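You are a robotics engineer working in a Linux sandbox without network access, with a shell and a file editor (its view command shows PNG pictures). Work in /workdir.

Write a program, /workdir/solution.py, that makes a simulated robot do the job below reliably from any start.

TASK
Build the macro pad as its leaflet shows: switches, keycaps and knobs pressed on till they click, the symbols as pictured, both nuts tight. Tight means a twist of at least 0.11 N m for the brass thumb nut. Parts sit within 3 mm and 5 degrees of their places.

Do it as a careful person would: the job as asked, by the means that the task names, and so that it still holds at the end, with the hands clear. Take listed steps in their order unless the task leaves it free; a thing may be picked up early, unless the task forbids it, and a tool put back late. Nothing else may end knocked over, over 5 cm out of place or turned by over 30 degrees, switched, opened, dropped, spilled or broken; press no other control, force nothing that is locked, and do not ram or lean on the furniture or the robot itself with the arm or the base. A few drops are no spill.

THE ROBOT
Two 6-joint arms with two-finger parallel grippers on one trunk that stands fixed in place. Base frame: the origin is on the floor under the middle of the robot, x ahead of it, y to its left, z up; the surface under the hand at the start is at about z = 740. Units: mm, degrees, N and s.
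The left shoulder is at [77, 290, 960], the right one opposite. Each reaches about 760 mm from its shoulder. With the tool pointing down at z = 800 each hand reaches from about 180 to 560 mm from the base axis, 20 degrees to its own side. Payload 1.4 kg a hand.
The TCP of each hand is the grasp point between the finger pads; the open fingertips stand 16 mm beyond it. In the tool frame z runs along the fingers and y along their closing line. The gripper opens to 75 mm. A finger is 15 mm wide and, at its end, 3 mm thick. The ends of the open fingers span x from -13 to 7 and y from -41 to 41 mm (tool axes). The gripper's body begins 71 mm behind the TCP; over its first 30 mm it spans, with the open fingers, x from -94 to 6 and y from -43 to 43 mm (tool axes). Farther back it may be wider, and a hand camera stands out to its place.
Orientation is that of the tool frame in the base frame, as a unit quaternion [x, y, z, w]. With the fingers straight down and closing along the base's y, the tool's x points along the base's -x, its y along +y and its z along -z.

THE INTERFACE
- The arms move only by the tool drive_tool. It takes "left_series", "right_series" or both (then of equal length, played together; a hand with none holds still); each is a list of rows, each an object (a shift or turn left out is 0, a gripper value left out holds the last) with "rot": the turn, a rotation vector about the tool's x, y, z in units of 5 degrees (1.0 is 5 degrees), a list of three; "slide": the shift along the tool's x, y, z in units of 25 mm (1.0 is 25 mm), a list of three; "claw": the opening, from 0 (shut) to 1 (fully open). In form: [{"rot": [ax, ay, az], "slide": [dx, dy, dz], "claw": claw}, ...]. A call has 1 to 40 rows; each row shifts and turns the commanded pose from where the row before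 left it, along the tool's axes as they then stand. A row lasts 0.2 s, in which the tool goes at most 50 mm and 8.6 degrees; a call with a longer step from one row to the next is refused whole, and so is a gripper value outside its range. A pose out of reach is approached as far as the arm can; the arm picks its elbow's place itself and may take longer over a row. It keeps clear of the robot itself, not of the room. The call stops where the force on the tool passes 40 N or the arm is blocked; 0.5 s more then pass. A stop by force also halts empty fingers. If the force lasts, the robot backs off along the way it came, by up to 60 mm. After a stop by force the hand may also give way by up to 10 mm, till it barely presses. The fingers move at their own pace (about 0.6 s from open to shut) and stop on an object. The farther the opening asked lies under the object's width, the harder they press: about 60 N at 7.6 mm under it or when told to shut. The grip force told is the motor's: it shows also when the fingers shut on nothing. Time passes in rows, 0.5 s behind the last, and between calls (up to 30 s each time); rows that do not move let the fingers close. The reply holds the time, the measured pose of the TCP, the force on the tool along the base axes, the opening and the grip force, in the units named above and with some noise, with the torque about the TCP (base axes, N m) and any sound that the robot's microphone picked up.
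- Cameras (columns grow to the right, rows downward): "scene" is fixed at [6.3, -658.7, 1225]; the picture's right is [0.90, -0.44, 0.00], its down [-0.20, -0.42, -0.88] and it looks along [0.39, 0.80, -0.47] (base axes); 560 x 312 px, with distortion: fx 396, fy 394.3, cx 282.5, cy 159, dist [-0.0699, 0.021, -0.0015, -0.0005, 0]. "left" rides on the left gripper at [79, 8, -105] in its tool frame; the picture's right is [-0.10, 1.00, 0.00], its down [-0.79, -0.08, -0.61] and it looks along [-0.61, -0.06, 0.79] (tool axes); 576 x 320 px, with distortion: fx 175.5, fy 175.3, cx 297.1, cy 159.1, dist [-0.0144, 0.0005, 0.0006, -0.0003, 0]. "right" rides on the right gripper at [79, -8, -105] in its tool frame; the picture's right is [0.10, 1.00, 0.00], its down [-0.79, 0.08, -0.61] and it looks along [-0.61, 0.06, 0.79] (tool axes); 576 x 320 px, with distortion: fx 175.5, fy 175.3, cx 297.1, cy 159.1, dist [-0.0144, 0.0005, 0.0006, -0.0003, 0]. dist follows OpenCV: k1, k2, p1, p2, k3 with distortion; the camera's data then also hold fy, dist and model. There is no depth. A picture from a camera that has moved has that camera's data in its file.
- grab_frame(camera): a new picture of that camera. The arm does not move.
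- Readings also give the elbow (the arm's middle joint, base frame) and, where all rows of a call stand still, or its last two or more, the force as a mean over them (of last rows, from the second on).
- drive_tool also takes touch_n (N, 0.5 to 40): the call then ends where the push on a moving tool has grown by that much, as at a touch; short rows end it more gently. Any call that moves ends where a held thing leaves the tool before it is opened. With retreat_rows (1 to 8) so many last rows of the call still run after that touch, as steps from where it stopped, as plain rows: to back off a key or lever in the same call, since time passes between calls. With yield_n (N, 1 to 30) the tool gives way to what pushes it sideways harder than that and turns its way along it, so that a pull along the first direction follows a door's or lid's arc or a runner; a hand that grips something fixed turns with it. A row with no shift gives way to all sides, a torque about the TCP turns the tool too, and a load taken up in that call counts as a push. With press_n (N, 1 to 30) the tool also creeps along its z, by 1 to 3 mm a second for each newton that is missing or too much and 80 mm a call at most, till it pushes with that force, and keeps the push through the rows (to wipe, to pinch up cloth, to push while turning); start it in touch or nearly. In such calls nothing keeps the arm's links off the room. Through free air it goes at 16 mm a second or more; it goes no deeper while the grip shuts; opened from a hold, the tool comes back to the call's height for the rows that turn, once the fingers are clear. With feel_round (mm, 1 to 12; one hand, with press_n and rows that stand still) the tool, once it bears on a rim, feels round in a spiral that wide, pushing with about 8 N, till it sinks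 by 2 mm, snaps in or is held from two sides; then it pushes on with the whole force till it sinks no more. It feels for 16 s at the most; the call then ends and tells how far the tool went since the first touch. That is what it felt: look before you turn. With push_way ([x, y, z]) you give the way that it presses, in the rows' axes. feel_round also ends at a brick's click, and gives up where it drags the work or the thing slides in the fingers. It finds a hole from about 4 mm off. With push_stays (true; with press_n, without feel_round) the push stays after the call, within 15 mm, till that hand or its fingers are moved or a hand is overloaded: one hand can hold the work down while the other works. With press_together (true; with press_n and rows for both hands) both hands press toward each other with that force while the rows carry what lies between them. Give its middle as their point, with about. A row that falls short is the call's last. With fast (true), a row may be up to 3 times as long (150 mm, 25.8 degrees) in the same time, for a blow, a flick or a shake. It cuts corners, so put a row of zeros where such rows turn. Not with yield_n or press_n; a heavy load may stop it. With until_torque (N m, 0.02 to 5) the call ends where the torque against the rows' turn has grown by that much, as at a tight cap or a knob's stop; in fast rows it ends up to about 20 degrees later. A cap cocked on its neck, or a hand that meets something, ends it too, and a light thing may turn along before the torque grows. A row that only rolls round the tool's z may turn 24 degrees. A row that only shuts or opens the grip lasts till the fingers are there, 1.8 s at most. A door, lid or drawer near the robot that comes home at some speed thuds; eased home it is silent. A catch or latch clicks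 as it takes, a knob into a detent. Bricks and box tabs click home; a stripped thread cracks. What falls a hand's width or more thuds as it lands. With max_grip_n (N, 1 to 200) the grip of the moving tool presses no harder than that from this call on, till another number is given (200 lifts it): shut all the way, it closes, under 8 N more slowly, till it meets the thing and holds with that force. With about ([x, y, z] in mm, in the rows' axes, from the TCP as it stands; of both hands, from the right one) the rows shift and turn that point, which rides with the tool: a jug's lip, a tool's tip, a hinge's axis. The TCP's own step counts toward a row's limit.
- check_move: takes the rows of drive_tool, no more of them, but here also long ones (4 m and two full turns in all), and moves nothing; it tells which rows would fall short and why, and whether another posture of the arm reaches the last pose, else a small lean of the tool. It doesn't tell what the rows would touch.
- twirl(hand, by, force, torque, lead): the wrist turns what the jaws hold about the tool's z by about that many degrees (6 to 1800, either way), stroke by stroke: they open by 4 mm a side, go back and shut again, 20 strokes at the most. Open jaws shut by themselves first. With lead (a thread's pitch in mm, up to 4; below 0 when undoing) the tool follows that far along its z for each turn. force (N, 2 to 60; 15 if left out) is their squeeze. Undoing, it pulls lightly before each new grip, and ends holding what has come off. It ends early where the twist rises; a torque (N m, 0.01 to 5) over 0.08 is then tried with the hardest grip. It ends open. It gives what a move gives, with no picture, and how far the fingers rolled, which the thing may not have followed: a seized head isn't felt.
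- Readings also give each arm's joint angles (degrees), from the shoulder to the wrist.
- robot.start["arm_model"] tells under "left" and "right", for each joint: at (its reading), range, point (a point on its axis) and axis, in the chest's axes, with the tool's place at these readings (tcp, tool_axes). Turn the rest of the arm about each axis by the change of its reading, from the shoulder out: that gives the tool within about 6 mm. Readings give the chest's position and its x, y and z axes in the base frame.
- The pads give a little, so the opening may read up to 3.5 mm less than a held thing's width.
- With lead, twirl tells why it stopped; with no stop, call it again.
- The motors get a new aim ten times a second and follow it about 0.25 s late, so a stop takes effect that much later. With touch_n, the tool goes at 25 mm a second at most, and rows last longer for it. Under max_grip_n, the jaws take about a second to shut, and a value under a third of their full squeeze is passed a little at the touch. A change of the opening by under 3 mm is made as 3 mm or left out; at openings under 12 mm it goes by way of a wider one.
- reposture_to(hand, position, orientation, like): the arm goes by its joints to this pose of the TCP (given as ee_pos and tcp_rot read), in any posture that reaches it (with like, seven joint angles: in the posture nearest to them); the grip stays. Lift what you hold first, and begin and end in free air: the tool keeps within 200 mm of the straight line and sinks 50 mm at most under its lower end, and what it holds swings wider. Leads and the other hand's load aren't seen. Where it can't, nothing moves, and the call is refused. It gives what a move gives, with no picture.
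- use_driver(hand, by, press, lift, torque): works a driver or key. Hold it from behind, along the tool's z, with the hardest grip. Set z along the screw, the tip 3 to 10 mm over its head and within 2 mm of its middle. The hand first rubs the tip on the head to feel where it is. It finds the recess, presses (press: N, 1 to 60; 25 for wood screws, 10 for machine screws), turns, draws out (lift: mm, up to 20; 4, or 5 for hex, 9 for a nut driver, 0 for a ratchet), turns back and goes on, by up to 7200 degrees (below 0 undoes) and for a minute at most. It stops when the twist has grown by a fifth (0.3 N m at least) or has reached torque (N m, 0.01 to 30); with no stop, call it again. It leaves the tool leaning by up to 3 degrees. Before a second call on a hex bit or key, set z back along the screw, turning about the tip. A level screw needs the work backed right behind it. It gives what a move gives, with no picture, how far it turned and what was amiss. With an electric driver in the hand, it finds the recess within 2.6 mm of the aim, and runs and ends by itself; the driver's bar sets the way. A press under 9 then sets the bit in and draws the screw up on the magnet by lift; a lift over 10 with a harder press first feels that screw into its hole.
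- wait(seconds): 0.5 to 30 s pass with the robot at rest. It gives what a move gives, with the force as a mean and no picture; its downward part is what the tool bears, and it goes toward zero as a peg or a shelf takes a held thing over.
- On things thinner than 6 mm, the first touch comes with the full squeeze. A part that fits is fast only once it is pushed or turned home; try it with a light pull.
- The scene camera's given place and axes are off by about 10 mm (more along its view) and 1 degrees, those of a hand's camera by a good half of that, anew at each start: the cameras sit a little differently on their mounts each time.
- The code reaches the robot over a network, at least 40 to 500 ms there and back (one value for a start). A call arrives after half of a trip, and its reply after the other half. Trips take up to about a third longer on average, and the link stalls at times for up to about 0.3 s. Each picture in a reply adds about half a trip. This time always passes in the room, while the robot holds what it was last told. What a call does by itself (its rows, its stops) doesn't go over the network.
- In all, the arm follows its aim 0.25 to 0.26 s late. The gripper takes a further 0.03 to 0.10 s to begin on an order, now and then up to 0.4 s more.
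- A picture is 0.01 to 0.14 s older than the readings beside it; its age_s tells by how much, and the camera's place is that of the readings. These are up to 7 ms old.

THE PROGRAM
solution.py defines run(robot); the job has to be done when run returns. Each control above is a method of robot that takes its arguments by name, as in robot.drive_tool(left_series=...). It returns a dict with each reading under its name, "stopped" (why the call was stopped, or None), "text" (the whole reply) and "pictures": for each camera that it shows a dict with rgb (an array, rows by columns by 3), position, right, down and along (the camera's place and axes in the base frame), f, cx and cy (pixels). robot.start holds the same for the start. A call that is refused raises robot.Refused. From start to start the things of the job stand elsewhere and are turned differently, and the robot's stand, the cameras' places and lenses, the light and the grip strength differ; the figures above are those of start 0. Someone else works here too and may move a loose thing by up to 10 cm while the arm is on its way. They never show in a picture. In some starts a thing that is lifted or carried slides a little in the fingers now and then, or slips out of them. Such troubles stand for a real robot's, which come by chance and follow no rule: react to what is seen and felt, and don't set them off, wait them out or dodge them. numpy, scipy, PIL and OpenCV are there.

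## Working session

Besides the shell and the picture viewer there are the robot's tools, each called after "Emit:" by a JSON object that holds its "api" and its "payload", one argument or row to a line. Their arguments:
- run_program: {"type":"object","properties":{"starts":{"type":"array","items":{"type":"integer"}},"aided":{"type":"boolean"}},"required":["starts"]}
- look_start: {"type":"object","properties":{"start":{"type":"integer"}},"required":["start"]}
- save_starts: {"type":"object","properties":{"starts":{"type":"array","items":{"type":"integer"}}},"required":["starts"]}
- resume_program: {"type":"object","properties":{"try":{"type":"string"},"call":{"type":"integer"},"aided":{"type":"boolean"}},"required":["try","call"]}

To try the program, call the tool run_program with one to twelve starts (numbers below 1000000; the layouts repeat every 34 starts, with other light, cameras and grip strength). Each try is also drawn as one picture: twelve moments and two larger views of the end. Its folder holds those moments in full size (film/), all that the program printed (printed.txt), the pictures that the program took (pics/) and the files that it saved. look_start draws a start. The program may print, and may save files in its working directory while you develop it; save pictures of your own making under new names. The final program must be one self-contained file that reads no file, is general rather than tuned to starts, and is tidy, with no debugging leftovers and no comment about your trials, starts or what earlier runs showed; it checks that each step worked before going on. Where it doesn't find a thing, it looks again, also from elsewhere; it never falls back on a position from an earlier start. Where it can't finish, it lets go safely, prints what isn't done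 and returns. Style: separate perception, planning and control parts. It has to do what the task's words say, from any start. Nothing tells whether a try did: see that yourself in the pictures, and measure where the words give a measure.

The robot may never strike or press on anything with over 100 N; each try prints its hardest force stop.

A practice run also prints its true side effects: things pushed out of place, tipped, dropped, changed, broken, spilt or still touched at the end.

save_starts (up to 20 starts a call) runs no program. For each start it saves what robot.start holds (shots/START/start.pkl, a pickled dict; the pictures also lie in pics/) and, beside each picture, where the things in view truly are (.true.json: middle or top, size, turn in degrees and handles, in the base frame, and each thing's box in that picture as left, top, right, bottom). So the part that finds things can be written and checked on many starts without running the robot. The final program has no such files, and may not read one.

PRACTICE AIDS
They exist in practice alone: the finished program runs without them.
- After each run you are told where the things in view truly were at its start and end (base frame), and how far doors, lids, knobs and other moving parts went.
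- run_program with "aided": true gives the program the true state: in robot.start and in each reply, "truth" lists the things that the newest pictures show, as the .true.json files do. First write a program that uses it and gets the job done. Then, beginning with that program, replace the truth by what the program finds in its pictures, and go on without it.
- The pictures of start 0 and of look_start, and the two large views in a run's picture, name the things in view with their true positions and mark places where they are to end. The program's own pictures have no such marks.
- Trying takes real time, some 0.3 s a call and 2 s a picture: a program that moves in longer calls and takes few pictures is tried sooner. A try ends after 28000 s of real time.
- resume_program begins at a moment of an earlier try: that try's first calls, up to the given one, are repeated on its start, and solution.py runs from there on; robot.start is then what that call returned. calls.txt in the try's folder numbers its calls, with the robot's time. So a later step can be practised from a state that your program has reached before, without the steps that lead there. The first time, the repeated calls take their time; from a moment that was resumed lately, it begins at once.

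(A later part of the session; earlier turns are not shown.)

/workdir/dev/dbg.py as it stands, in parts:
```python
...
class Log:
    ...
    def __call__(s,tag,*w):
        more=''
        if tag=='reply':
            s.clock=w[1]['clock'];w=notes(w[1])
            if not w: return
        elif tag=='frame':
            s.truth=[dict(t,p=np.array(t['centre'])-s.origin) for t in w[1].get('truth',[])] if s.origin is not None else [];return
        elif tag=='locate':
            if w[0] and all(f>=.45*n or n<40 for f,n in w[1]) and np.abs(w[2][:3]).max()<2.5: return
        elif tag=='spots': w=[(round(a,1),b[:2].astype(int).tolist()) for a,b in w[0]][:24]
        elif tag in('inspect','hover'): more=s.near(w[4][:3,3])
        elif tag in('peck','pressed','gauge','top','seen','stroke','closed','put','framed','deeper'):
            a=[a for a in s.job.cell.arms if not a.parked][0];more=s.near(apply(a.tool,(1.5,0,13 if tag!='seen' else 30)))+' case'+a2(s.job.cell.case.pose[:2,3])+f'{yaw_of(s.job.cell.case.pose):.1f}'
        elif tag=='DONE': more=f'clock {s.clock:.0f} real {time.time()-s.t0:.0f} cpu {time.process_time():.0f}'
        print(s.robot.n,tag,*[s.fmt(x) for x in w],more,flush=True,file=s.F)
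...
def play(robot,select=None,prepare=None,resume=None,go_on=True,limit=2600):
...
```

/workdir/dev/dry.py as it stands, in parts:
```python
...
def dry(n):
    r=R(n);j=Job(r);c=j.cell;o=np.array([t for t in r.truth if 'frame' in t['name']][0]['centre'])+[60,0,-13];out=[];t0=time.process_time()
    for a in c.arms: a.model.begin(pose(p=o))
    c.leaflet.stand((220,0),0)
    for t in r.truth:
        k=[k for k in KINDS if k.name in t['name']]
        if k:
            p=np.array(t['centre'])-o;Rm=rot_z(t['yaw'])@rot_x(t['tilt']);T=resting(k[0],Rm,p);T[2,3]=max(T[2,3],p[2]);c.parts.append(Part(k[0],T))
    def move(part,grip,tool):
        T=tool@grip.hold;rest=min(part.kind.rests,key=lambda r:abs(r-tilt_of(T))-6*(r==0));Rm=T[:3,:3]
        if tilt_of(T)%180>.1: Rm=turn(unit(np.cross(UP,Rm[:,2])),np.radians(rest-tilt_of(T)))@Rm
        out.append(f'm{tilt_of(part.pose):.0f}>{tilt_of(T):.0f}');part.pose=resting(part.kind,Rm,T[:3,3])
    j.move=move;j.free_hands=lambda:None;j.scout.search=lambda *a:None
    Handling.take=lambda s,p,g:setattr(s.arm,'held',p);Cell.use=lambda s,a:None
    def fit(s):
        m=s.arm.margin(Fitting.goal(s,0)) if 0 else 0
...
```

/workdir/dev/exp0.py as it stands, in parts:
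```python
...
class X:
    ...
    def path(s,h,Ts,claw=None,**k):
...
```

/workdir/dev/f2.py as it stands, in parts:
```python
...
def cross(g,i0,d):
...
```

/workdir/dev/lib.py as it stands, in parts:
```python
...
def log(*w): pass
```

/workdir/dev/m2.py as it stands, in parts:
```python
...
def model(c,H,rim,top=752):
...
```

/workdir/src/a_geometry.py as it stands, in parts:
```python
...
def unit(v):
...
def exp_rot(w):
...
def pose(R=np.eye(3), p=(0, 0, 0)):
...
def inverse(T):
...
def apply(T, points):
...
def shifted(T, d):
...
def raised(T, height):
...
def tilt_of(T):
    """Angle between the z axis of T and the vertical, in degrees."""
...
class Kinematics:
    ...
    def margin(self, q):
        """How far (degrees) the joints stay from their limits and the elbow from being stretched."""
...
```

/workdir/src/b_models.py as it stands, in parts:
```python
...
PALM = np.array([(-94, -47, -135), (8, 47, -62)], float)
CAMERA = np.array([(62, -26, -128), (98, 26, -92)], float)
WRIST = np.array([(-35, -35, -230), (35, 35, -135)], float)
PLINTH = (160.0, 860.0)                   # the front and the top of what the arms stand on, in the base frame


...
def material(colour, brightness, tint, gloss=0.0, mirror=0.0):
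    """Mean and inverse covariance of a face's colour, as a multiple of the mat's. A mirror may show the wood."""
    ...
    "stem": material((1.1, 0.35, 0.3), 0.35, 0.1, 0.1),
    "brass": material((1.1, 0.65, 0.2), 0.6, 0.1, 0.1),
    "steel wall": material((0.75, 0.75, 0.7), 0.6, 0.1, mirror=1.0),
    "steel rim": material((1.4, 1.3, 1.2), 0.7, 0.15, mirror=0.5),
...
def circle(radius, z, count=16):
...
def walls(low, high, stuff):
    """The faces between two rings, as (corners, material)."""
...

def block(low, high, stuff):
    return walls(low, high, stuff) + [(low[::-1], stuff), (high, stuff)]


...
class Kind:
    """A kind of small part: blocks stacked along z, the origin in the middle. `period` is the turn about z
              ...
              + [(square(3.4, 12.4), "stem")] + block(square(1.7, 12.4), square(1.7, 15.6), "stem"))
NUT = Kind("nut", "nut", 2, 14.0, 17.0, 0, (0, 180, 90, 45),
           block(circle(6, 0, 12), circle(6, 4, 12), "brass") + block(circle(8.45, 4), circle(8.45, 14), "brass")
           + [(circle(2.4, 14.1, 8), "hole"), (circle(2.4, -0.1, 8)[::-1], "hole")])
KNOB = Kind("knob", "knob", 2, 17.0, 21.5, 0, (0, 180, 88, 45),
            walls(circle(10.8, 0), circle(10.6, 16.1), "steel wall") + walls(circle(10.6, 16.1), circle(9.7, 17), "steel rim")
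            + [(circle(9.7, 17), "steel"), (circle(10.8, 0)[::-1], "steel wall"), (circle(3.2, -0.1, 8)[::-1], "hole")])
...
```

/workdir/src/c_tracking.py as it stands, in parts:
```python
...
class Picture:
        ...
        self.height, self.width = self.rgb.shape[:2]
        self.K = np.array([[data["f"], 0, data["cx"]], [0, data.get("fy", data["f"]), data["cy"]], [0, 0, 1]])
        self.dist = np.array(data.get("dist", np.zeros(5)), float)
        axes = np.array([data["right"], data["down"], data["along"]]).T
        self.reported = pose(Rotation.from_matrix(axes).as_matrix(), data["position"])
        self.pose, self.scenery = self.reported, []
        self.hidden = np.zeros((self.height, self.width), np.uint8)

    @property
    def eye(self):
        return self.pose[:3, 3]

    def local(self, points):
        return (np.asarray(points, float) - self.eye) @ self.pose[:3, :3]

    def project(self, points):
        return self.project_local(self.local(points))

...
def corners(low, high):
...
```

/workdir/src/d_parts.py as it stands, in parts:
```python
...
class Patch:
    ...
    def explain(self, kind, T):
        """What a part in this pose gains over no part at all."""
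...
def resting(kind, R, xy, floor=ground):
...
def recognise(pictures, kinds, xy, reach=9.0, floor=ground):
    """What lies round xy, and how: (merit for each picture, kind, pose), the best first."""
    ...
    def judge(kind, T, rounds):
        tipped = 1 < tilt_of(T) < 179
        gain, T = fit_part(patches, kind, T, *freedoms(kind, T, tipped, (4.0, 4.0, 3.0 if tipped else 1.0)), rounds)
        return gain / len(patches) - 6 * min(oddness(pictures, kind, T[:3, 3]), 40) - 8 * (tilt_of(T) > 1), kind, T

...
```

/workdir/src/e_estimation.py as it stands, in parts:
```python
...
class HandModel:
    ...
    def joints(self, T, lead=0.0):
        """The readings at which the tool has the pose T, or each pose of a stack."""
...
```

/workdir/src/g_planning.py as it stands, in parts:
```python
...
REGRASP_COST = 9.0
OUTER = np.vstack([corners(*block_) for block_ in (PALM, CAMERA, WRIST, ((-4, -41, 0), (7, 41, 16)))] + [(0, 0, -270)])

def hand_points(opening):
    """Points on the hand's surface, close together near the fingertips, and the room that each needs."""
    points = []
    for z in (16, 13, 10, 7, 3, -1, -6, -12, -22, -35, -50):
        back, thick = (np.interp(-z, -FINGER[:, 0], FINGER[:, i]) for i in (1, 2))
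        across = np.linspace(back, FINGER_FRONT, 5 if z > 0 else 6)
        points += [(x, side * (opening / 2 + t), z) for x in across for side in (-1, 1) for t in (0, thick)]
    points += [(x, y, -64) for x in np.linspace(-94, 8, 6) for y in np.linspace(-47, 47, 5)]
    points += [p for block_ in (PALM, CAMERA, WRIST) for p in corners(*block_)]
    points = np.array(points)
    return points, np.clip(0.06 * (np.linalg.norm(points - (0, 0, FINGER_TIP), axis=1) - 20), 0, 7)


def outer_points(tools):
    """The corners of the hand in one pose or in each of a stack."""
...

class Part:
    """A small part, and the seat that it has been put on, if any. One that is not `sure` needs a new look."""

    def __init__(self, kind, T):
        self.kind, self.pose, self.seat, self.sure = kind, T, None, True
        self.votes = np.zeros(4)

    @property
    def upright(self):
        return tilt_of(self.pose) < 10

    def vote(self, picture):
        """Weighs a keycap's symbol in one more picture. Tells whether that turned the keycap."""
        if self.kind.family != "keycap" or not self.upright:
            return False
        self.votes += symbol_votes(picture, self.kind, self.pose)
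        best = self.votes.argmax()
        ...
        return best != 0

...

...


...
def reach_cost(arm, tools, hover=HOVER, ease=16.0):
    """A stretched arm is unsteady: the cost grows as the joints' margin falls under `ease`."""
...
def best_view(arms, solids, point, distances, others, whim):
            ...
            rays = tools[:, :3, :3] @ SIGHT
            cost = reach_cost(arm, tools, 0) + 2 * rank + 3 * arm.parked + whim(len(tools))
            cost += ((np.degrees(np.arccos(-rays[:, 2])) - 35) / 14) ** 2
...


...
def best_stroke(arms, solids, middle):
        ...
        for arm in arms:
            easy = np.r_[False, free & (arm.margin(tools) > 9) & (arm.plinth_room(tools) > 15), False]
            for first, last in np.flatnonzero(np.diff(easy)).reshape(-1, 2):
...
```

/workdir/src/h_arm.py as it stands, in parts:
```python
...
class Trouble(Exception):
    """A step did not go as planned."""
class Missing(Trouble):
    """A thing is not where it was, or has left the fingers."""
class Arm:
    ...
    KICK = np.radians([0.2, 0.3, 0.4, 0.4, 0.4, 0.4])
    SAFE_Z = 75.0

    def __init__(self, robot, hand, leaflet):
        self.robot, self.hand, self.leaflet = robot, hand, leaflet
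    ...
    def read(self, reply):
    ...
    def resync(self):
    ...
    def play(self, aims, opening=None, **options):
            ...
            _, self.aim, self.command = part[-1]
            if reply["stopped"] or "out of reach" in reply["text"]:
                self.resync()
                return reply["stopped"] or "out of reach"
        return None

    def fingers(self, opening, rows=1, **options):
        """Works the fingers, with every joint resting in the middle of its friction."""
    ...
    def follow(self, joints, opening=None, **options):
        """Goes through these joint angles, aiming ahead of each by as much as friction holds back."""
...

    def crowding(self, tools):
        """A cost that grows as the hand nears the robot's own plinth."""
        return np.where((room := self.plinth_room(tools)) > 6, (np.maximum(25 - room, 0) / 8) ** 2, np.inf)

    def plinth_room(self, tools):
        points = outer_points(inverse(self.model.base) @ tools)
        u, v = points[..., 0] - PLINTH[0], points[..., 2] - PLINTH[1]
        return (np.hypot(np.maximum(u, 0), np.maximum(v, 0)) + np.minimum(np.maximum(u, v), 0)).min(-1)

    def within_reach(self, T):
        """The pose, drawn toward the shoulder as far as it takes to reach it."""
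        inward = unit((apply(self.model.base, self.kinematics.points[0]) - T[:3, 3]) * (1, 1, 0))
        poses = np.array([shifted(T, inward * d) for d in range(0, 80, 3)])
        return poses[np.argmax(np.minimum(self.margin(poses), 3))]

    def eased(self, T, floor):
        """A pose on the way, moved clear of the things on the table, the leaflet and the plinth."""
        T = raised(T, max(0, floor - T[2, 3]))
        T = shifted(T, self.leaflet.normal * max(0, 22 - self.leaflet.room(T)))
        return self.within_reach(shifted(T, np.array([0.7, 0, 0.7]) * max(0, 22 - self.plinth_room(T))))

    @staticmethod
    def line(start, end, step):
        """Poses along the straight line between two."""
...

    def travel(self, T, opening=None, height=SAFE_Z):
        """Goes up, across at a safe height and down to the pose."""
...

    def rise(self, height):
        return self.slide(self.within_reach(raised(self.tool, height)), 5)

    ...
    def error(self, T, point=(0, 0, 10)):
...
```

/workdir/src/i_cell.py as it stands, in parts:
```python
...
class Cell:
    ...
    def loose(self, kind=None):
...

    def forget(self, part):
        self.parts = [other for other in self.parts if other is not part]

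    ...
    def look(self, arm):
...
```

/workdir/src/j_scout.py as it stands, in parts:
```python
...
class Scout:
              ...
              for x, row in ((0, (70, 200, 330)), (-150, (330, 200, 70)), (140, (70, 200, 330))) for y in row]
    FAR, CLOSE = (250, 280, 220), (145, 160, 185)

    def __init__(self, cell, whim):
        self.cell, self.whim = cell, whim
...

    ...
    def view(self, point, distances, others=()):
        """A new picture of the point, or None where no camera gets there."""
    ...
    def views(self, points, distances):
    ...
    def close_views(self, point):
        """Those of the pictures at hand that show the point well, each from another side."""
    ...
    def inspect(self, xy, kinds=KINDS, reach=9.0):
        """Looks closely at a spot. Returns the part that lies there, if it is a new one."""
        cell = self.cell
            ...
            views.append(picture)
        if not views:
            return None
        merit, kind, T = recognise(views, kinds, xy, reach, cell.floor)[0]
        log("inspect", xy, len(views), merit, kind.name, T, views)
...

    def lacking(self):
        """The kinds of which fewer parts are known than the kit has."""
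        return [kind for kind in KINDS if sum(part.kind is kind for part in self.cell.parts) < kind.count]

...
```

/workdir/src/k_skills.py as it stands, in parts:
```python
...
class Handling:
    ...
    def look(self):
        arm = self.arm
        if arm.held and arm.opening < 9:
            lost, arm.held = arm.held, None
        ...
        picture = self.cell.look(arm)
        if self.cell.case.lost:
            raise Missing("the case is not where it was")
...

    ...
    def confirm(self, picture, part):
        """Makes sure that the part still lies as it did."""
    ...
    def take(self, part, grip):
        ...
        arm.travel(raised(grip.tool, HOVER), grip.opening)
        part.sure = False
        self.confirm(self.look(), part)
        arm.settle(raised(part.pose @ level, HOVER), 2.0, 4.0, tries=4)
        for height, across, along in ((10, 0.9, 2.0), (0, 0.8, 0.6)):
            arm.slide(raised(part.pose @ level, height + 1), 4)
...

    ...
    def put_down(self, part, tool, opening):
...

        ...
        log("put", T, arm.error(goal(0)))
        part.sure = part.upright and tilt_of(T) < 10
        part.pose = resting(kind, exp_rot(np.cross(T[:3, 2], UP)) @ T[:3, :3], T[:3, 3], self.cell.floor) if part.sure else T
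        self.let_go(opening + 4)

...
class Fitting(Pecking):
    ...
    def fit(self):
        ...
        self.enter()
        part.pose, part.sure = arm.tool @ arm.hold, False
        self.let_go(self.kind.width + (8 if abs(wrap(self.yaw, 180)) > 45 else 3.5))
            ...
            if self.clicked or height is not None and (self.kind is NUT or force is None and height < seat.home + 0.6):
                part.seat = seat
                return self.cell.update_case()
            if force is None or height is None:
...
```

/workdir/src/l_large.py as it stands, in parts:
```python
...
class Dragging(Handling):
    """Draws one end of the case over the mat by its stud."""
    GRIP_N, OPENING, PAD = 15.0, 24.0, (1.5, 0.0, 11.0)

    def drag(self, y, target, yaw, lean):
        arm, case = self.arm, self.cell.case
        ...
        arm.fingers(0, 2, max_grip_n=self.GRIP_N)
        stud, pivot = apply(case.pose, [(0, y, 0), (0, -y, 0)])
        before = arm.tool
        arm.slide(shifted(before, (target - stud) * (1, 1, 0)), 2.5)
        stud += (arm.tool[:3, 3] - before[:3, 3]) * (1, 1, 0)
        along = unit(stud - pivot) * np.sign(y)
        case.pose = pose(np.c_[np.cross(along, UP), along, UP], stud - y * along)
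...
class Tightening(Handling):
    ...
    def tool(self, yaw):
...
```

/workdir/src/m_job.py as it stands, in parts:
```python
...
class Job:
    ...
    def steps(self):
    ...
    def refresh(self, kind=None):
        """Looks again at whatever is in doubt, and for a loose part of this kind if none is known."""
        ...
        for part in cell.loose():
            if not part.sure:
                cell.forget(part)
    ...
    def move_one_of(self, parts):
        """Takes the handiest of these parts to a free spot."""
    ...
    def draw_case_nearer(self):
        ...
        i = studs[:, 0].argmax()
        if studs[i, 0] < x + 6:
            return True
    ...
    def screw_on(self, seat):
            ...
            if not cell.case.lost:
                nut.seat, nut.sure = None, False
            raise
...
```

View /workdir/v/a.png

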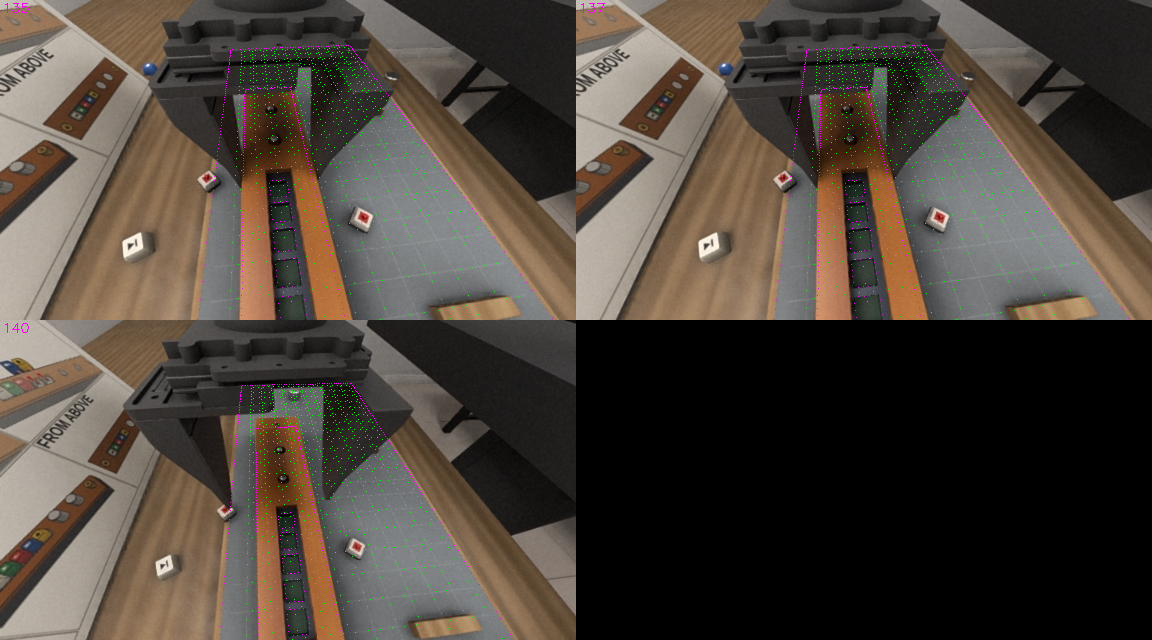

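```bash
cd /workdir; cat > dev/ed.py <<'E'
def sub(f,old,new,count=1):
    import glob
    p=glob.glob(f'/workdir/src/{f}_*.py')[0];s=open(p).read()
    assert s.count(old)>=1,(f,old[:60]);assert count==0 or s.count(old)==count,(f,s.count(old),old[:60])
    open(p,'w').write(s.replace(old,new))
def between(f,a,b,new):
    import glob
    p=glob.glob(f'/workdir/src/{f}_*.py')[0];s=open(p).read();assert s.count(a)==1,(s.count(a),a)
    i=s.index(a);j=s.index(b,i+1) if b else len(s);open(p,'w').write(s[:i]+new+s[j:])
E
cd dev; python - <<'E'
from ed import *
sub('b','''    "brass": material((1.1, 0.65, 0.2), 0.6, 0.1, 0.1),
''','''    "knurl": material((0.8, 0.48, 0.14), 0.8, 0.1, 0.1),
    "brass": material((1.3, 0.9, 0.3), 1.4, 0.15, 0.9),
''')
between('b','NUT = Kind(','KNOB = Kind','''NUT = Kind("nut", "nut", 2, 14.0, 17.0, 0, (0, 180, 90, 45),
           block(circle(6, 0, 12), circle(6, 4, 12), "knurl", "brass")
           + block(circle(8.45, 4), circle(8.45, 14), "knurl", "brass")
           + [(circle(2.5, 14.1, 8), "hole"), (circle(2.5, -0.1, 8)[::-1], "hole")])
''')
sub('b','''def block(low, high, stuff):
    return walls(low, high, stuff) + [(low[::-1], stuff), (high, stuff)]''','''def block(low, high, stuff, ends=None):
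    return walls(low, high, stuff) + [(low[::-1], ends or stuff), (high, ends or stuff)]''')
sub('b','''CAMERA = np''','''SLIDEWAY = np.array([(-91, -63, -141), (3, 63, -101)], float)
CAMERA = np''')
sub('b','''PLINTH = (160.0, 860.0)                   # the front and the top of what the arms stand on, in the base frame
''','''PLINTH = (162.0, 872.0)                   # the front and the top of what the arms stand on, in the base frame
SHOULDER_ROOM = 88.0                      # how near the camera may come to its own arm's shoulder
''')
sub('g','''OUTER = np.vstack([corners(*block_) for block_ in (PALM, CAMERA, WRIST, ((-4, -41, 0), (7, 41, 16)))] + [(0, 0, -270)])''',
'''BULK = np.vstack([corners(*piece) for piece in (PALM, SLIDEWAY, CAMERA, WRIST)])
OUTER = np.vstack([BULK, corners((-4, -41, 0), (7, 41, 16)), (0, 0, -270)])''')
sub('g','''    points += [p for block_ in (PALM, CAMERA, WRIST) for p in corners(*block_)]
    points = np.array(points)
''','''    points = np.vstack([points, BULK])
''')
between('h','    def crowding(','    def within_reach','''    def crowding(self, tools):
        """A cost that grows as the hand nears the robot's own plinth or shoulder."""
        room = np.minimum(self.plinth_room(tools), self.shoulder_room(tools))
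        return np.where(room > 4, (np.maximum(28 - room, 0) / 7) ** 2, np.inf)

    def plinth_room(self, tools):
        points = outer_points(inverse(self.model.base) @ tools)
        u, v = points[..., 0] - PLINTH[0], points[..., 2] - PLINTH[1]
        return (np.hypot(np.maximum(u, 0), np.maximum(v, 0)) + np.minimum(np.maximum(u, v), 0)).min(-1)

    def shoulder_room(self, tools):
        camera = (inverse(self.model.base) @ tools @ self.model.mount)[..., :2, 3]
        return np.linalg.norm(camera - self.kinematics.points[0, :2], axis=-1) - SHOULDER_ROOM

''')
sub('h','''        return self.within_reach(shifted(T, np.array([0.7, 0, 0.7]) * max(0, 22 - self.plinth_room(T))))
''','''        T = shifted(T, np.array([0.7, 0, 0.7]) * max(0, 22 - self.plinth_room(T)))
        return self.within_reach(shifted(T, np.array([1.2, 0, 0]) * max(0, 15 - self.shoulder_room(T))))
''')
sub('h','''clear of the things on the table, the leaflet and the plinth.''','''clear of the things on the table, the leaflet and the robot.''')
between('h','    def travel(','    def rise','''    def route(self, T, height):
        """Joint angles for the way up, across at this height and down to the pose."""
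        now = self.tool
        tops = [raised(P, max(0, height - P[2, 3])) for P in (now, T)]
        up, down = ([self.within_reach(P) for P in self.line(*ends, 12)] for ends in ((now, tops[0]), (T, tops[1])))
        start, end = self.model.joints(np.array([up[-1], down[-1]]))
        count = int(np.degrees(np.abs(end - start) * (2, 2, 1.5, 1, 1, 1)).max() / 7) + 1
        across = []
        for i in range(1, count):
            q = start + (end - start) * i / count
            eased = self.model.joints(self.eased(self.model.tool(q), height))
            across.append(eased if self.kinematics.margin(eased) > 0 and np.abs(eased - q).max() < 1 else q)
        return [*self.model.joints(np.array(up)), *across, end, *self.model.joints(np.array(down[::-1] + [T]))]

    def travel(self, T, opening=None):
        """Goes to the pose over the things on the table; where the arm falls short on the way, it tries higher."""
        for height in (self.SAFE_Z, self.SAFE_Z + 30):
            stopped = self.follow(self.route(T, height), opening)
            if not stopped or stopped == self.SHORT and np.linalg.norm(self.error(T)[:3]) < 20:
                return
            if stopped != self.SHORT:
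                break
        raise Trouble(f"the {self.hand} arm was stopped: {stopped}")

''')
sub('h','''    SAFE_Z = 75.0
''','''    SAFE_Z = 75.0
    SHORT = "out of reach"
''')
sub('h','''            if reply["stopped"] or "out of reach" in reply["text"]:
                self.resync()
                return reply["stopped"] or "out of reach"
        return None
''','''            stopped = reply["stopped"] or (self.SHORT if self.SHORT in reply["text"] else None)
            if stopped:
                self.resync()
            self.check_hold(stopped)
            if stopped:
                return stopped
        return None

    def check_hold(self, stopped):
        """What has left the fingers is taken to lie somewhere under them."""
        if self.held and (self.opening < 9 or "left the tool" in (stopped or "")):
            lost, self.held = self.held, None
            lost.pose = shifted(lost.pose, ((self.tool @ self.hold)[:3, 3] - lost.pose[:3, 3]) * (1, 1, 0))
            lost.lost = True
            raise Missing("something has slipped out of the fingers")
''')
between('k','''        arm = self.arm
        if arm.held and arm.opening < 9:''','''        if self.cell.case.lost:''','''        picture = self.cell.look(self.arm)
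''')
sub('k','part.sure = False\n        self.confirm','part.lost = True\n        self.confirm')
sub('k','''        part.sure = part.upright and tilt_of(T) < 10
        part.pose = resting(kind, exp_rot(np.cross(T[:3, 2], UP)) @ T[:3, :3], T[:3, 3], self.cell.floor) if part.sure else T
''','''        part.lost = not part.upright or tilt_of(T) > 10
        level = exp_rot(np.cross(T[:3, 2], UP)) @ T[:3, :3]
        part.pose = T if part.lost else resting(kind, level, T[:3, 3], self.cell.floor)
''')
sub('k','part.pose, part.sure = arm.tool @ arm.hold, False','part.pose = arm.tool @ arm.hold')
sub('k','part.seat = seat\n','part.seat, part.lost = seat, False\n')
sub('m','if not part.sure:','if part.lost:')
sub('m','nut.seat, nut.sure = None, False','nut.seat, nut.lost = None, True')
between('g','class Part:','    @property\n    def upright','''class Part:
    """A small part, and the seat that it has been put on, if any. One that is `lost` needs a new look.
    The `guesses` are what else it might have been taken for: (merit, kind, pose), its own kind first."""

    def __init__(self, guesses):
        (_, self.kind, self.pose), self.guesses = guesses[0], guesses
        self.seat, self.lost = None, False
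        self.votes = np.zeros(4)

''')
sub('g','''(arm.margin(tools) > 9) & (arm.plinth_room(tools) > 15)''','''(arm.margin(tools) > 9) & (arm.crowding(tools) < 4)''')
sub('g','cost = reach_cost(arm, tools, 0) + 2 * rank','cost = reach_cost(arm, tools, 0) + 2 * arm.crowding(tools) + 2 * rank')
between('j','''        merit, kind, T = recognise(views''','''    def lacking(''','''        guesses = [(merit, kind, raised(T, max(0, resting(kind, T[:3, :3], T[:3, 3], cell.floor)[2, 3] - T[2, 3])))
                   for merit, kind, T in recognise(views, kinds, xy, reach, cell.floor) if merit > self.LEAST_MERIT]
        log("inspect", xy, len(views), guesses and guesses[0][0], guesses and guesses[0][1].name, guesses[0][2] if guesses else pose(p=point), views)
        if guesses and all(np.linalg.norm(guesses[0][2][:3, 3] - part.pose[:3, 3]) > 11 for part in cell.parts):
            self.enter(Part(guesses), views)

    def enter(self, part, views):
        """Lists a new part, with its symbol read. Where there are then too many of its kind, the most doubtful
        one is taken for a lacking kind, or for nothing."""
        cell = self.cell
        cell.parts.append(part)
        for picture in views:
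            part.vote(picture)
        while not part.legible and len(views) < 7 and (picture := self.view(part.pose[:3, 3], self.CLOSE, views)):
            views.append(picture)
            part.vote(picture)
        if cell.count(part.kind) > part.kind.count:
            ways = [(other, [guess for guess in other.guesses if guess[1] in self.lacking()])
                    for other in cell.loose(part.kind)]
            other, guesses = min(ways, key=lambda way: way[0].guesses[0][0] - sum(guess[0] for guess in way[1][:1]))
            cell.forget(other)
            log("surplus", other, guesses and guesses[0][1].name)
            if guesses:
                self.enter(Part(guesses), self.close_views(other.pose[:3, 3]))

''')
sub('j','''Looks closely at a spot. Returns the part that lies there, if it is a new one.''','''Looks closely at a spot, and lists the part that lies there if it is a new one.''')
sub('j','''        if not views:
            return None
''','''        if not views:
            return
''')
sub('j','sum(part.kind is kind for part in self.cell.parts) < kind.count','self.cell.count(kind) < kind.count')
sub('j','''    FAR, CLOSE = (250, 280, 220), (145, 160, 185)
''','''    FAR, CLOSE = (250, 280, 220), (145, 160, 185)
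    LEAST_MERIT = 70.0
''')
sub('i','''    def forget(''','''    def count(self, kind):
        return sum(part.kind is kind for part in self.parts)

    def forget(''')
sub('d','''        return gain / len(patches) - 6 * min(''','''        gain = min(gain / len(patches), 3 * np.median([patch.explain(kind, T)[0] for patch in patches]))
        return gain - 6 * min(''')
between('l','''        stud, pivot = apply(case.pose''','''        along = unit(stud''','''        stud, pivot = apply(case.pose, [(0, y, 0), (0, -y, 0)])
        stud += self.pull((target - stud) * (1, 1, 0))
''')
sub('l','''    def drag(self''','''    def pull(self, way):
        """Draws the hand this way, harder and harder till what it holds follows. Returns how far it went."""
        arm, start, force, gone = self.arm, self.arm.tool, 2.0, np.zeros(3)
        while np.linalg.norm(left := way - gone) > 3 and force < self.MOST_PULL:
            q = arm.model.joints(shifted(start, gone + unit(left) * min(np.linalg.norm(left), 6)))
            load = arm.load(force * (unit(left) + 0.3 * UP), apply(arm.tool, self.PAD))
            arm.play([q + arm.band.mean(0) + load] * 2)
            gone = (apply(arm.tool, self.PAD) - apply(start, self.PAD)) * (1, 1, 0)
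            force += 1.2 * (np.linalg.norm(way - gone) > np.linalg.norm(left) - 2.5)
            log("pull", force, gone, arm.force, arm.error(start))
        arm.fingers(0, 2)
        return (apply(arm.tool, self.PAD) - apply(start, self.PAD)) * (1, 1, 0)

    def drag(self''')
sub('l','GRIP_N, OPENING, PAD = 15.0, 24.0, (1.5, 0.0, 11.0)','GRIP_N, MOST_PULL, OPENING, PAD = 30.0, 14.0, 24.0, (1.5, 0.0, 11.0)')
sub('m','if studs[i, 0] < x + 6:','if studs[i, 0] < x + 8:')
E
sed -i 's/Part(k\[0\],T)/Part([(500,k[0],T)])/' dry.py; sed -i "s/elif tag in('inspect','hover'): more=s.near(w\[4\]\[:3,3\])/elif tag in('inspect','hover'): more=s.near(w[4][:3,3])/" dbg.py; grep -n "sure" ../src/*.py; time python dry.py 11 29 5 17 6 20
```

```text
../src/d_parts.py:7:    """The mat's colour in this picture, by which all other colours are measured."""
../src/k_skills.py:40:        """Makes sure that the part still lies as it did."""
11 x430 14 s0 s9 s11 m79>1 s0 m105>25 s0 F0 n0 S0/185 n0 S0/180 m0>0 r0 g1 m0>0 w1 y4 m0>0 b1 k0 k1 t32
29 x430 14 s0 s0 s0 s2 s2 F0 n0 S0/185 n1 S0/185 m0>0 r1 g4 w1 y0 b2 k0 k0 t31
5 x430 14 s0 s0 s3 s6 m30>1 s0 F0 n0 S0/180 n0 S0/180 r6 m0>0 g1 w8 y2 m0>0 b1 k0 k0 t38
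17 x430 14 s0 s0 m105>25 s0 m79>79 m80>10 s0 m105>105 m105>32 s1 F0 n0 S0/185 n2 S0/185 m0>0 r0 m0>0 g1 w1 y0 m0>0 b2 k0 k0 t41
6 x430 14 s0 s0 s1 s2 s8 F0 n0 S0/185 n9 S0/185 m180>110 m100>20 r1 m33>33 g1 w1 y1 b2 k0 k0 t33
20 x430 14 s0 s0 s0 s9 m105>105 m105>32 s0 F0 n0 S0/185 n1 S0/180 r5 m110>100 m100>30 g1 m0>0 w1 y1 b2 k0 k0 t38
real	1m52.202s
user	3m32.456s
sys	0m0.968s
```

```bash
cd /workdir/dev; python - <<'E'
from ed import *
sub('k','''        self.confirm(self.look(), part)
''','''        self.confirm(self.look(), part)
        part.guesses = [(np.inf, kind, part.pose)]
''')
E
cat >> dbg.py <<'E'
def flip_all(job):
    job.refresh();P=[p for p in job.cell.loose() if not p.upright]
    if not P: return True
    job.move_one_of(P);return False
E
cat > ../solution.py <<'E'
import sys;sys.path.insert(0,'/workdir/dev')
from dbg import *
def select(S,steps,job):
    flip=('flips',partial(flip_all,job))
    if S in (15,29): return [steps[i] for i in (0,1,8,9,10)]
    if S in (4,22): return steps
    return steps[:2]+[flip]
def run(robot): play(robot,select,limit=480)
E
```

```text
(no output)
```

Emit:
{"api": "run_program", "payload": {
  "starts": [15,29,4,17,6,26,10,8],
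  "aided": true
}}

```text
start 15: the program ran to its end; ended at 1762 s after 613 calls; force stops 0; side effects: none; picture: runs/035_start15/film.png
truly, at the start (base frame, mm): wooden top frame middle [315.0, 80.0, 765.0], turned -90.0 degrees; key switch middle [320.0, 399.0, 748.0], turned 142.0 degrees; key switch middle [404.0, 344.0, 760.0], turned 123.0 degrees; key switch middle [530.0, 238.0, 748.0], turned -75.0 degrees; key switch middle [491.0, 66.0, 760.0], turned 129.0 degrees; key switch middle [367.0, 113.0, 760.0], turned 142.0 degrees; brass thumb nut middle [349.0, 439.0, 747.0], turned -158.0 degrees; brass thumb nut middle [356.0, 397.0, 747.0], turned -143.0 degrees; white keycap middle [546.0, 113.0, 746.0], turned 25.0 degrees; green keycap middle [535.0, -32.0, 746.0], turned 80.0 degrees; red keycap middle [270.0, -171.0, 758.0], turned -40.0 degrees; blue keycap middle [624.0, -170.0, 746.0], turned -89.0 degrees; yellow keycap middle [492.0, -132.0, 758.0], turned -117.0 degrees; encoder knob middle [236.0, -94.0, 748.0], turned -166.0 degrees; encoder knob middle [389.0, -162.0, 760.0], turned -45.0 degrees; macro pad board middle [375.0, 80.0, 751.0], turned -90.0 degrees
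truly, at the end (base frame, mm): wooden top frame middle [430.0, 82.0, 775.0], turned -88.0 degrees; key switch middle [320.0, 399.0, 748.0], turned 142.0 degrees; key switch middle [404.0, 345.0, 760.0], turned 123.0 degrees; key switch middle [530.0, 238.0, 748.0], turned -75.0 degrees; key switch middle [491.0, 67.0, 760.0], turned 129.0 degrees; key switch middle [367.0, 113.0, 760.0], turned 142.0 degrees; brass thumb nut middle [434.0, -37.0, 785.0], turned 106.0 degrees; brass thumb nut middle [427.0, 199.0, 785.0], turned 172.0 degrees; white keycap middle [546.0, 113.0, 746.0], turned 25.0 degrees; green keycap middle [535.0, -32.0, 746.0], turned 80.0 degrees; red keycap middle [348.0, -183.0, 758.0], turned -52.0 degrees; blue keycap middle [624.0, -170.0, 746.0], turned -89.0 degrees; yellow keycap middle [492.0, -131.0, 758.0], turned -117.0 degrees; encoder knob middle [236.0, -94.0, 748.0], turned -166.0 degrees; encoder knob middle [389.0, -161.0, 760.0], turned -45.0 degrees
trying again: the left arm was stopped: out of reach
failed [] left 0 calls 613

start 29: the program ran to its end; ended at 1473 s after 506 calls; force stops 0; side effects: none; picture: runs/035_start29/film.png
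truly, at the start (base frame, mm): wooden top frame middle [315.0, -20.0, 765.0], turned -90.0 degrees; key switch middle [533.0, -23.0, 748.0], turned -24.0 degrees; key switch middle [282.0, 264.0, 760.0], turned 175.0 degrees; key switch middle [540.0, 84.0, 748.0], turned -49.0 degrees; key switch middle [323.0, 186.0, 760.0], turned 26.0 degrees; key switch middle [370.0, 335.0, 748.0], turned -65.0 degrees; brass thumb nut middle [520.0, 23.0, 747.0], turned -118.0 degrees; brass thumb nut middle [535.0, 195.0, 747.0], turned -150.0 degrees; white keycap middle [541.0, -172.0, 746.0], turned -102.0 degrees; green keycap middle [475.0, -204.0, 758.0], turned -45.0 degrees; red keycap middle [208.0, -336.0, 746.0], turned 175.0 degrees; blue keycap middle [552.0, -258.0, 746.0], turned -128.0 degrees; yellow keycap middle [396.0, -314.0, 758.0], turned -158.0 degrees; encoder knob middle [257.0, -200.0, 760.0], turned -180.0 degrees; encoder knob middle [480.0, -356.0, 748.0], turned 165.0 degrees; macro pad case middle [430.0, -20.0, 770.0], turned -90.0 degrees
truly, at the end (base frame, mm): wooden top frame middle [432.0, -19.0, 775.0], turned -91.0 degrees; key switch middle [533.0, -23.0, 748.0], turned -24.0 degrees; key switch middle [282.0, 264.0, 760.0], turned 175.0 degrees; key switch middle [540.0, 84.0, 748.0], turned -49.0 degrees; key switch middle [323.0, 186.0, 760.0], turned 26.0 degrees; key switch middle [370.0, 335.0, 748.0], turned -65.0 degrees; brass thumb nut middle [431.0, -138.0, 785.0], turned 132.0 degrees; brass thumb nut middle [434.0, 98.0, 785.0], turned 163.0 degrees; white keycap middle [541.0, -172.0, 746.0], turned -102.0 degrees; green keycap middle [475.0, -204.0, 758.0], turned -45.0 degrees; red keycap middle [208.0, -336.0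, 746.0], turned 175.0 degrees; blue keycap middle [552.0, -258.0, 746.0], turned -128.0 degrees; yellow keycap middle [396.0, -314.0, 758.0], turned -159.0 degrees; encoder knob middle [257.0, -200.0, 760.0], turned 180.0 degrees; encoder knob middle [480.0, -356.0, 748.0], turned 165.0 degrees
failed [] left 0 calls 506

start 4: the program ran to its end; ended at 501 s after 227 calls; force stops 0; side effects: none; picture: runs/035_start4/film.png
truly, at the start (base frame, mm): wooden top frame middle [415.0, -20.0, 765.0], turned -90.0 degrees; key switch middle [332.0, 190.0, 748.0], turned -179.0 degrees; key switch middle [587.0, -96.0, 760.0], turned 103.0 degrees; key switch middle [315.0, 237.0, 748.0], turned -43.0 degrees; key switch middle [533.0, 158.0, 760.0], turned -12.0 degrees; key switch middle [386.0, 298.0, 748.0], turned -44.0 degrees; brass thumb nut middle [343.0, 6.0, 747.0], turned -116.0 degrees; brass thumb nut middle [443.0, 194.0, 759.0], turned 77.0 degrees; white keycap middle [331.0, -144.0, 746.0], turned -58.0 degrees; green keycap middle [458.0, -219.0, 758.0], turned -111.0 degrees; red keycap middle [401.0, -273.0, 758.0], turned 6.0 degrees; blue keycap middle [682.0, -280.0, 746.0], turned 172.0 degrees; yellow keycap middle [398.0, -311.0, 758.0], turned -40.0 degrees; encoder knob middle [367.0, -228.0, 760.0], turned 178.0 degrees; encoder knob middle [565.0, -358.0, 748.0], turned -62.0 degrees; macro pad board middle [475.0, -20.0, 751.0], turned -90.0 degrees
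truly, at the end (base frame, mm): wooden top frame middle [415.0, -20.0, 765.0], turned -90.0 degrees; key switch middle [332.0, 190.0, 748.0], turned -179.0 degrees; key switch middle [587.0, -96.0, 760.0], turned 103.0 degrees; key switch middle [315.0, 237.0, 748.0], turned -43.0 degrees; key switch middle [533.0, 158.0, 760.0], turned -12.0 degrees; key switch middle [386.0, 298.0, 748.0], turned -44.0 degrees; brass thumb nut middle [343.0, 6.0, 747.0], turned -116.0 degrees; brass thumb nut middle [443.0, 194.0, 759.0], turned 77.0 degrees; white keycap middle [331.0, -144.0, 746.0], turned -58.0 degrees; green keycap middle [458.0, -219.0, 758.0], turned -111.0 degrees; red keycap middle [401.0, -273.0, 758.0], turned 6.0 degrees; blue keycap middle [682.0, -280.0, 746.0], turned 172.0 degrees; yellow keycap middle [398.0, -311.0, 758.0], turned -40.0 degrees; encoder knob middle [367.0, -228.0, 760.0], turned 178.0 degrees; encoder knob middle [565.0, -358.0, 748.0], turned -62.0 degrees
trying again: the left arm was stopped: out of reach
trying again: the left arm was stopped: out of reach
trying again: the left arm was stopped: out of reach
trying again: the left arm was stopped: out of reach
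trying again: the left arm was stopped: out of reach
trying again: the left arm was stopped: out of reach
trying again: the left arm was stopped: out of reach
trying again: the left arm was stopped: out of reach
trying again: the left arm was stopped: out of reach
trying again: the left arm was stopped: out of reach
trying again: the left arm was stopped: out of reach
trying again: the left arm was stopped: out of reach
trying again: the left arm was stopped: out of reach
trying again: the left arm was stopped: out of reach
trying again: the left arm was stopped: out of reach
trying again: the left arm was stopped: out of reach
trying again: the left arm was stopped: out of reach
trying again: the left arm was stopped: out of reach
trying again: the left arm was stopped: out of reach
trying again: the left arm was stopped: out of reach
trying again: the left arm was stopped: out of reach
trying again: the left arm was stopped: out of reach
trying again: the left arm was stopped: out of reach
trying again: the left arm was stopped: out of reach
failed ['finding the parts', 'drawing the case nearer'] left 15 calls 227

start 17: the program ran to its end; ended at 881 s after 358 calls; force stops 0; side effects: none; picture: runs/035_start17/film.png
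truly, at the start (base frame, mm): wooden top frame middle [315.0, -20.0, 765.0], turned -90.0 degrees; key switch middle [321.0, 143.0, 760.0], turned -29.0 degrees; key switch middle [215.0, -26.0, 747.0], turned -136.0 degrees; key switch middle [261.0, 160.0, 760.0], turned 163.0 degrees; key switch middle [223.0, 87.0, 748.0], turned -51.0 degrees; key switch middle [294.0, 313.0, 747.0], turned -35.0 degrees; brass thumb nut middle [507.0, 267.0, 747.0], turned -6.0 degrees; brass thumb nut middle [381.0, 291.0, 747.0], turned -120.0 degrees; white keycap middle [492.0, -193.0, 758.0], turned -105.0 degrees; green keycap middle [556.0, 0.0, 746.0], turned 64.0 degrees; red keycap middle [212.0, -268.0, 746.0], turned 146.0 degrees; blue keycap middle [492.0, -347.0, 746.0], turned 3.0 degrees; yellow keycap middle [441.0, -278.0, 758.0], turned 85.0 degrees; encoder knob middle [531.0, -105.0, 748.0], turned -177.0 degrees; encoder knob middle [490.0, -264.0, 760.0], turned 141.0 degrees; macro pad board middle [375.0, -20.0, 751.0], turned -90.0 degrees
truly, at the end (base frame, mm): wooden top frame middle [314.0, -21.0, 765.0], turned -90.0 degrees; key switch middle [321.0, 143.0, 760.0], turned -29.0 degrees; key switch middle [282.0, -220.0, 760.0], turned -89.0 degrees; key switch middle [261.0, 160.0, 760.0], turned 163.0 degrees; key switch middle [326.0, 206.0, 760.0], turned 75.0 degrees; key switch middle [302.0, 257.0, 760.0], turned -75.0 degrees; brass thumb nut middle [507.0, 267.0, 747.0], turned -6.0 degrees; brass thumb nut middle [381.0, 291.0, 747.0], turned -120.0 degrees; white keycap middle [492.0, -193.0, 758.0], turned -105.0 degrees; green keycap middle [556.0, 0.0, 746.0], turned 64.0 degrees; red keycap middle [212.0, -268.0, 746.0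], turned 146.0 degrees; blue keycap middle [492.0, -347.0, 746.0], turned 3.0 degrees; yellow keycap middle [441.0, -278.0, 758.0], turned 85.0 degrees; encoder knob middle [531.0, -105.0, 748.0], turned -177.0 degrees; encoder knob middle [490.0, -264.0, 760.0], turned 141.0 degrees
failed [] left 0 calls 358

start 6: the program ran to its end; ended at 687 s after 231 calls; force stops 0; side effects: none; picture: runs/035_start6/film.png
truly, at the start (base frame, mm): wooden top frame middle [315.0, -20.0, 765.0], turned -90.0 degrees; key switch middle [536.0, -123.0, 748.0], turned 8.0 degrees; key switch middle [516.0, 21.0, 748.0], turned -179.0 degrees; key switch middle [348.0, 139.0, 760.0], turned -141.0 degrees; key switch middle [231.0, 173.0, 748.0], turned 13.0 degrees; key switch middle [443.0, 350.0, 748.0], turned 10.0 degrees; brass thumb nut middle [466.0, 303.0, 747.0], turned 150.0 degrees; brass thumb nut middle [218.0, 244.0, 747.0], turned 69.0 degrees; white keycap middle [540.0, -203.0, 746.0], turned -102.0 degrees; green keycap middle [506.0, -162.0, 752.0], turned 134.0 degrees; red keycap middle [219.0, -264.0, 746.0], turned 65.0 degrees; blue keycap middle [250.0, -347.0, 746.0], turned -94.0 degrees; yellow keycap middle [575.0, -378.0, 746.0], turned 170.0 degrees; encoder knob middle [525.0, -45.0, 748.0], turned -39.0 degrees; encoder knob middle [538.0, -319.0, 748.0], turned 143.0 degrees; macro pad board middle [375.0, -20.0, 751.0], turned -90.0 degrees
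truly, at the end (base frame, mm): wooden top frame middle [315.0, -20.0, 765.0], turned -90.0 degrees; key switch middle [536.0, -123.0, 748.0], turned 8.0 degrees; key switch middle [516.0, 21.0, 748.0], turned -179.0 degrees; key switch middle [348.0, 139.0, 760.0], turned -140.0 degrees; key switch middle [231.0, 173.0, 748.0], turned 13.0 degrees; key switch middle [443.0, 350.0, 748.0], turned 10.0 degrees; brass thumb nut middle [466.0, 303.0, 747.0], turned 150.0 degrees; brass thumb nut middle [218.0, 244.0, 747.0], turned 69.0 degrees; white keycap middle [540.0, -203.0, 746.0], turned -102.0 degrees; green keycap middle [507.0, -162.0, 752.0], turned 134.0 degrees; red keycap middle [301.0, -272.0, 758.0], turned -121.0 degrees; blue keycap middle [250.0, -347.0, 746.0], turned -94.0 degrees; yellow keycap middle [575.0, -378.0, 746.0], turned 170.0 degrees; encoder knob middle [525.0, -45.0, 748.0], turned -39.0 degrees; encoder knob middle [538.0, -319.0, 748.0], turned 143.0 degrees
failed [] left 0 calls 231

start 26: the program ran to its end; ended at 925 s after 391 calls; force stops 0; side effects: none; picture: runs/035_start26/film.png
truly, at the start (base frame, mm): wooden top frame middle [365.0, -70.0, 765.0], turned -90.0 degrees; key switch middle [530.0, 135.0, 760.0], turned -179.0 degrees; key switch middle [437.0, 256.0, 748.0], turned 173.0 degrees; key switch middle [576.0, 220.0, 748.0], turned 89.0 degrees; key switch middle [374.0, 270.0, 748.0], turned -165.0 degrees; key switch middle [281.0, 5.0, 747.0], turned -85.0 degrees; brass thumb nut middle [291.0, -82.0, 748.0], turned 93.0 degrees; brass thumb nut middle [276.0, 160.0, 747.0], turned 87.0 degrees; white keycap middle [552.0, -89.0, 754.0], turned -56.0 degrees;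 green keycap middle [266.0, -223.0, 746.0], turned -13.0 degrees; red keycap middle [283.0, -401.0, 746.0], turned 95.0 degrees; blue keycap middle [417.0, -388.0, 749.0], turned 107.0 degrees; yellow keycap middle [357.0, -285.0, 758.0], turned -158.0 degrees; encoder knob middle [281.0, 39.0, 748.0], turned 43.0 degrees; encoder knob middle [448.0, -317.0, 760.0], turned 22.0 degrees; macro pad board middle [425.0, -70.0, 751.0], turned -90.0 degrees
truly, at the end (base frame, mm): wooden top frame middle [365.0, -70.0, 765.0], turned -90.0 degrees; key switch middle [530.0, 135.0, 760.0], turned -179.0 degrees; key switch middle [576.0, 220.0, 748.0], turned 89.0 degrees; key switch middle [374.0, 270.0, 748.0], turned -165.0 degrees; key switch middle [327.0, 132.0, 760.0], turned -147.0 degrees; brass thumb nut middle [425.0, -247.0, 759.0], turned 97.0 degrees; brass thumb nut middle [276.0, 160.0, 747.0], turned 87.0 degrees; white keycap middle [521.0, -273.0, 758.0], turned 89.0 degrees; green keycap middle [266.0, -223.0, 746.0], turned -13.0 degrees; red keycap middle [283.0, -401.0, 746.0], turned 95.0 degrees; blue keycap middle [375.0, -349.0, 758.0], turned 60.0 degrees; yellow keycap middle [357.0, -285.0, 758.0], turned -158.0 degrees; encoder knob middle [280.0, 40.0, 748.0], turned 43.0 degrees; encoder knob middle [448.0, -317.0, 760.0], turned 22.0 degrees
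trying again: the white keycap does not lie well in the fingers
failed [] left 0 calls 391

start 10: the program ran to its end; ended at 981 s after 421 calls; force stops 0; side effects: none; picture: runs/035_start10/film.png
truly, at the start (base frame, mm): wooden top frame middle [415.0, 30.0, 765.0], turned -90.0 degrees; key switch middle [583.0, 193.0, 760.0], turned -54.0 degrees; key switch middle [366.0, 75.0, 760.0], turned 88.0 degrees; key switch middle [440.0, 191.0, 760.0], turned -152.0 degrees; key switch middle [364.0, 278.0, 760.0], turned 161.0 degrees; key switch middle [447.0, 293.0, 760.0], turned 47.0 degrees; brass thumb nut middle [313.0, -77.0, 747.0], turned -118.0 degrees; brass thumb nut middle [392.0, 361.0, 747.0], turned 23.0 degrees; white keycap middle [333.0, -154.0, 746.0], turned 114.0 degrees; green keycap middle [593.0, -28.0, 758.0], turned 56.0 degrees; red keycap middle [428.0, -296.0, 746.0], turned -73.0 degrees; blue keycap middle [321.0, -331.0, 746.0], turned -2.0 degrees; yellow keycap middle [602.0, -224.0, 753.0], turned -55.0 degrees; encoder knob middle [471.0, -20.0, 760.0], turned -23.0 degrees; encoder knob middle [314.0, -236.0, 748.0], turned -105.0 degrees; macro pad board middle [475.0, 30.0, 751.0], turned -90.0 degrees
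truly, at the end (base frame, mm): wooden top frame middle [415.0, 30.0, 765.0], turned -90.0 degrees; key switch middle [583.0, 193.0, 760.0], turned -54.0 degrees; key switch middle [366.0, 75.0, 760.0], turned 88.0 degrees; key switch middle [440.0, 191.0, 760.0], turned -152.0 degrees; key switch middle [364.0, 278.0, 760.0], turned 161.0 degrees; key switch middle [447.0, 293.0, 760.0], turned 47.0 degrees; brass thumb nut middle [313.0, -77.0, 747.0], turned -118.0 degrees; brass thumb nut middle [399.0, 229.0, 759.0], turned -98.0 degrees; white keycap middle [333.0, -154.0, 746.0], turned 114.0 degrees; green keycap middle [593.0, -28.0, 758.0], turned 56.0 degrees; red keycap middle [382.0, -223.0, 758.0], turned -147.0 degrees; blue keycap middle [329.0, -385.0, 746.0], turned -2.0 degrees; yellow keycap middle [402.0, -149.0, 758.0], turned -75.0 degrees; encoder knob middle [471.0, -20.0, 760.0], turned -23.0 degrees; encoder knob middle [314.0, -236.0, 748.0], turned -105.0 degrees
trying again: the case is not where it was
failed [] left 0 calls 421

start 8: the program ran to its end; ended at 762 s after 296 calls; force stops 0; side effects: none; picture: runs/035_start8/film.png
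truly, at the start (base frame, mm): wooden top frame middle [365.0, -70.0, 765.0], turned -90.0 degrees; key switch middle [313.0, 168.0, 760.0], turned 35.0 degrees; key switch middle [581.0, 245.0, 748.0], turned -59.0 degrees; key switch middle [307.0, 216.0, 760.0], turned 109.0 degrees; key switch middle [288.0, 49.0, 748.0], turned -21.0 degrees; key switch middle [557.0, 8.0, 748.0], turned 7.0 degrees; brass thumb nut middle [418.0, 264.0, 747.0], turned -155.0 degrees; brass thumb nut middle [583.0, 138.0, 747.0], turned -56.0 degrees; white keycap middle [392.0, -280.0, 758.0], turned 144.0 degrees; green keycap middle [597.0, -99.0, 746.0], turned 15.0 degrees; red keycap middle [552.0, -349.0, 754.0], turned -115.0 degrees; blue keycap middle [297.0, -399.0, 746.0], turned -67.0 degrees; yellow keycap middle [474.0, -323.0, 758.0], turned -22.0 degrees; encoder knob middle [284.0, -32.0, 751.0], turned 100.0 degrees; encoder knob middle [524.0, -416.0, 748.0], turned -21.0 degrees; macro pad board middle [425.0, -70.0, 751.0], turned -90.0 degrees
truly, at the end (base frame, mm): wooden top frame middle [365.0, -70.0, 765.0], turned -90.0 degrees; key switch middle [313.0, 168.0, 760.0], turned 35.0 degrees; key switch middle [581.0, 245.0, 748.0], turned -59.0 degrees; key switch middle [246.0, 135.0, 748.0], turned -21.0 degrees; key switch middle [557.0, 8.0, 748.0], turned 7.0 degrees; brass thumb nut middle [418.0, 264.0, 747.0], turned -155.0 degrees; brass thumb nut middle [583.0, 138.0, 747.0], turned -56.0 degrees; white keycap middle [392.0, -280.0, 758.0], turned 144.0 degrees; green keycap middle [597.0, -99.0, 746.0], turned 15.0 degrees; red keycap middle [496.0, -274.0, 758.0], turned 165.0 degrees; blue keycap middle [297.0, -399.0, 746.0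], turned -67.0 degrees; yellow keycap middle [474.0, -323.0, 758.0], turned -22.0 degrees; encoder knob middle [284.0, -32.0, 751.0], turned 100.0 degrees; encoder knob middle [524.0, -416.0, 748.0], turned -21.0 degrees
failed [] left 0 calls 296
```

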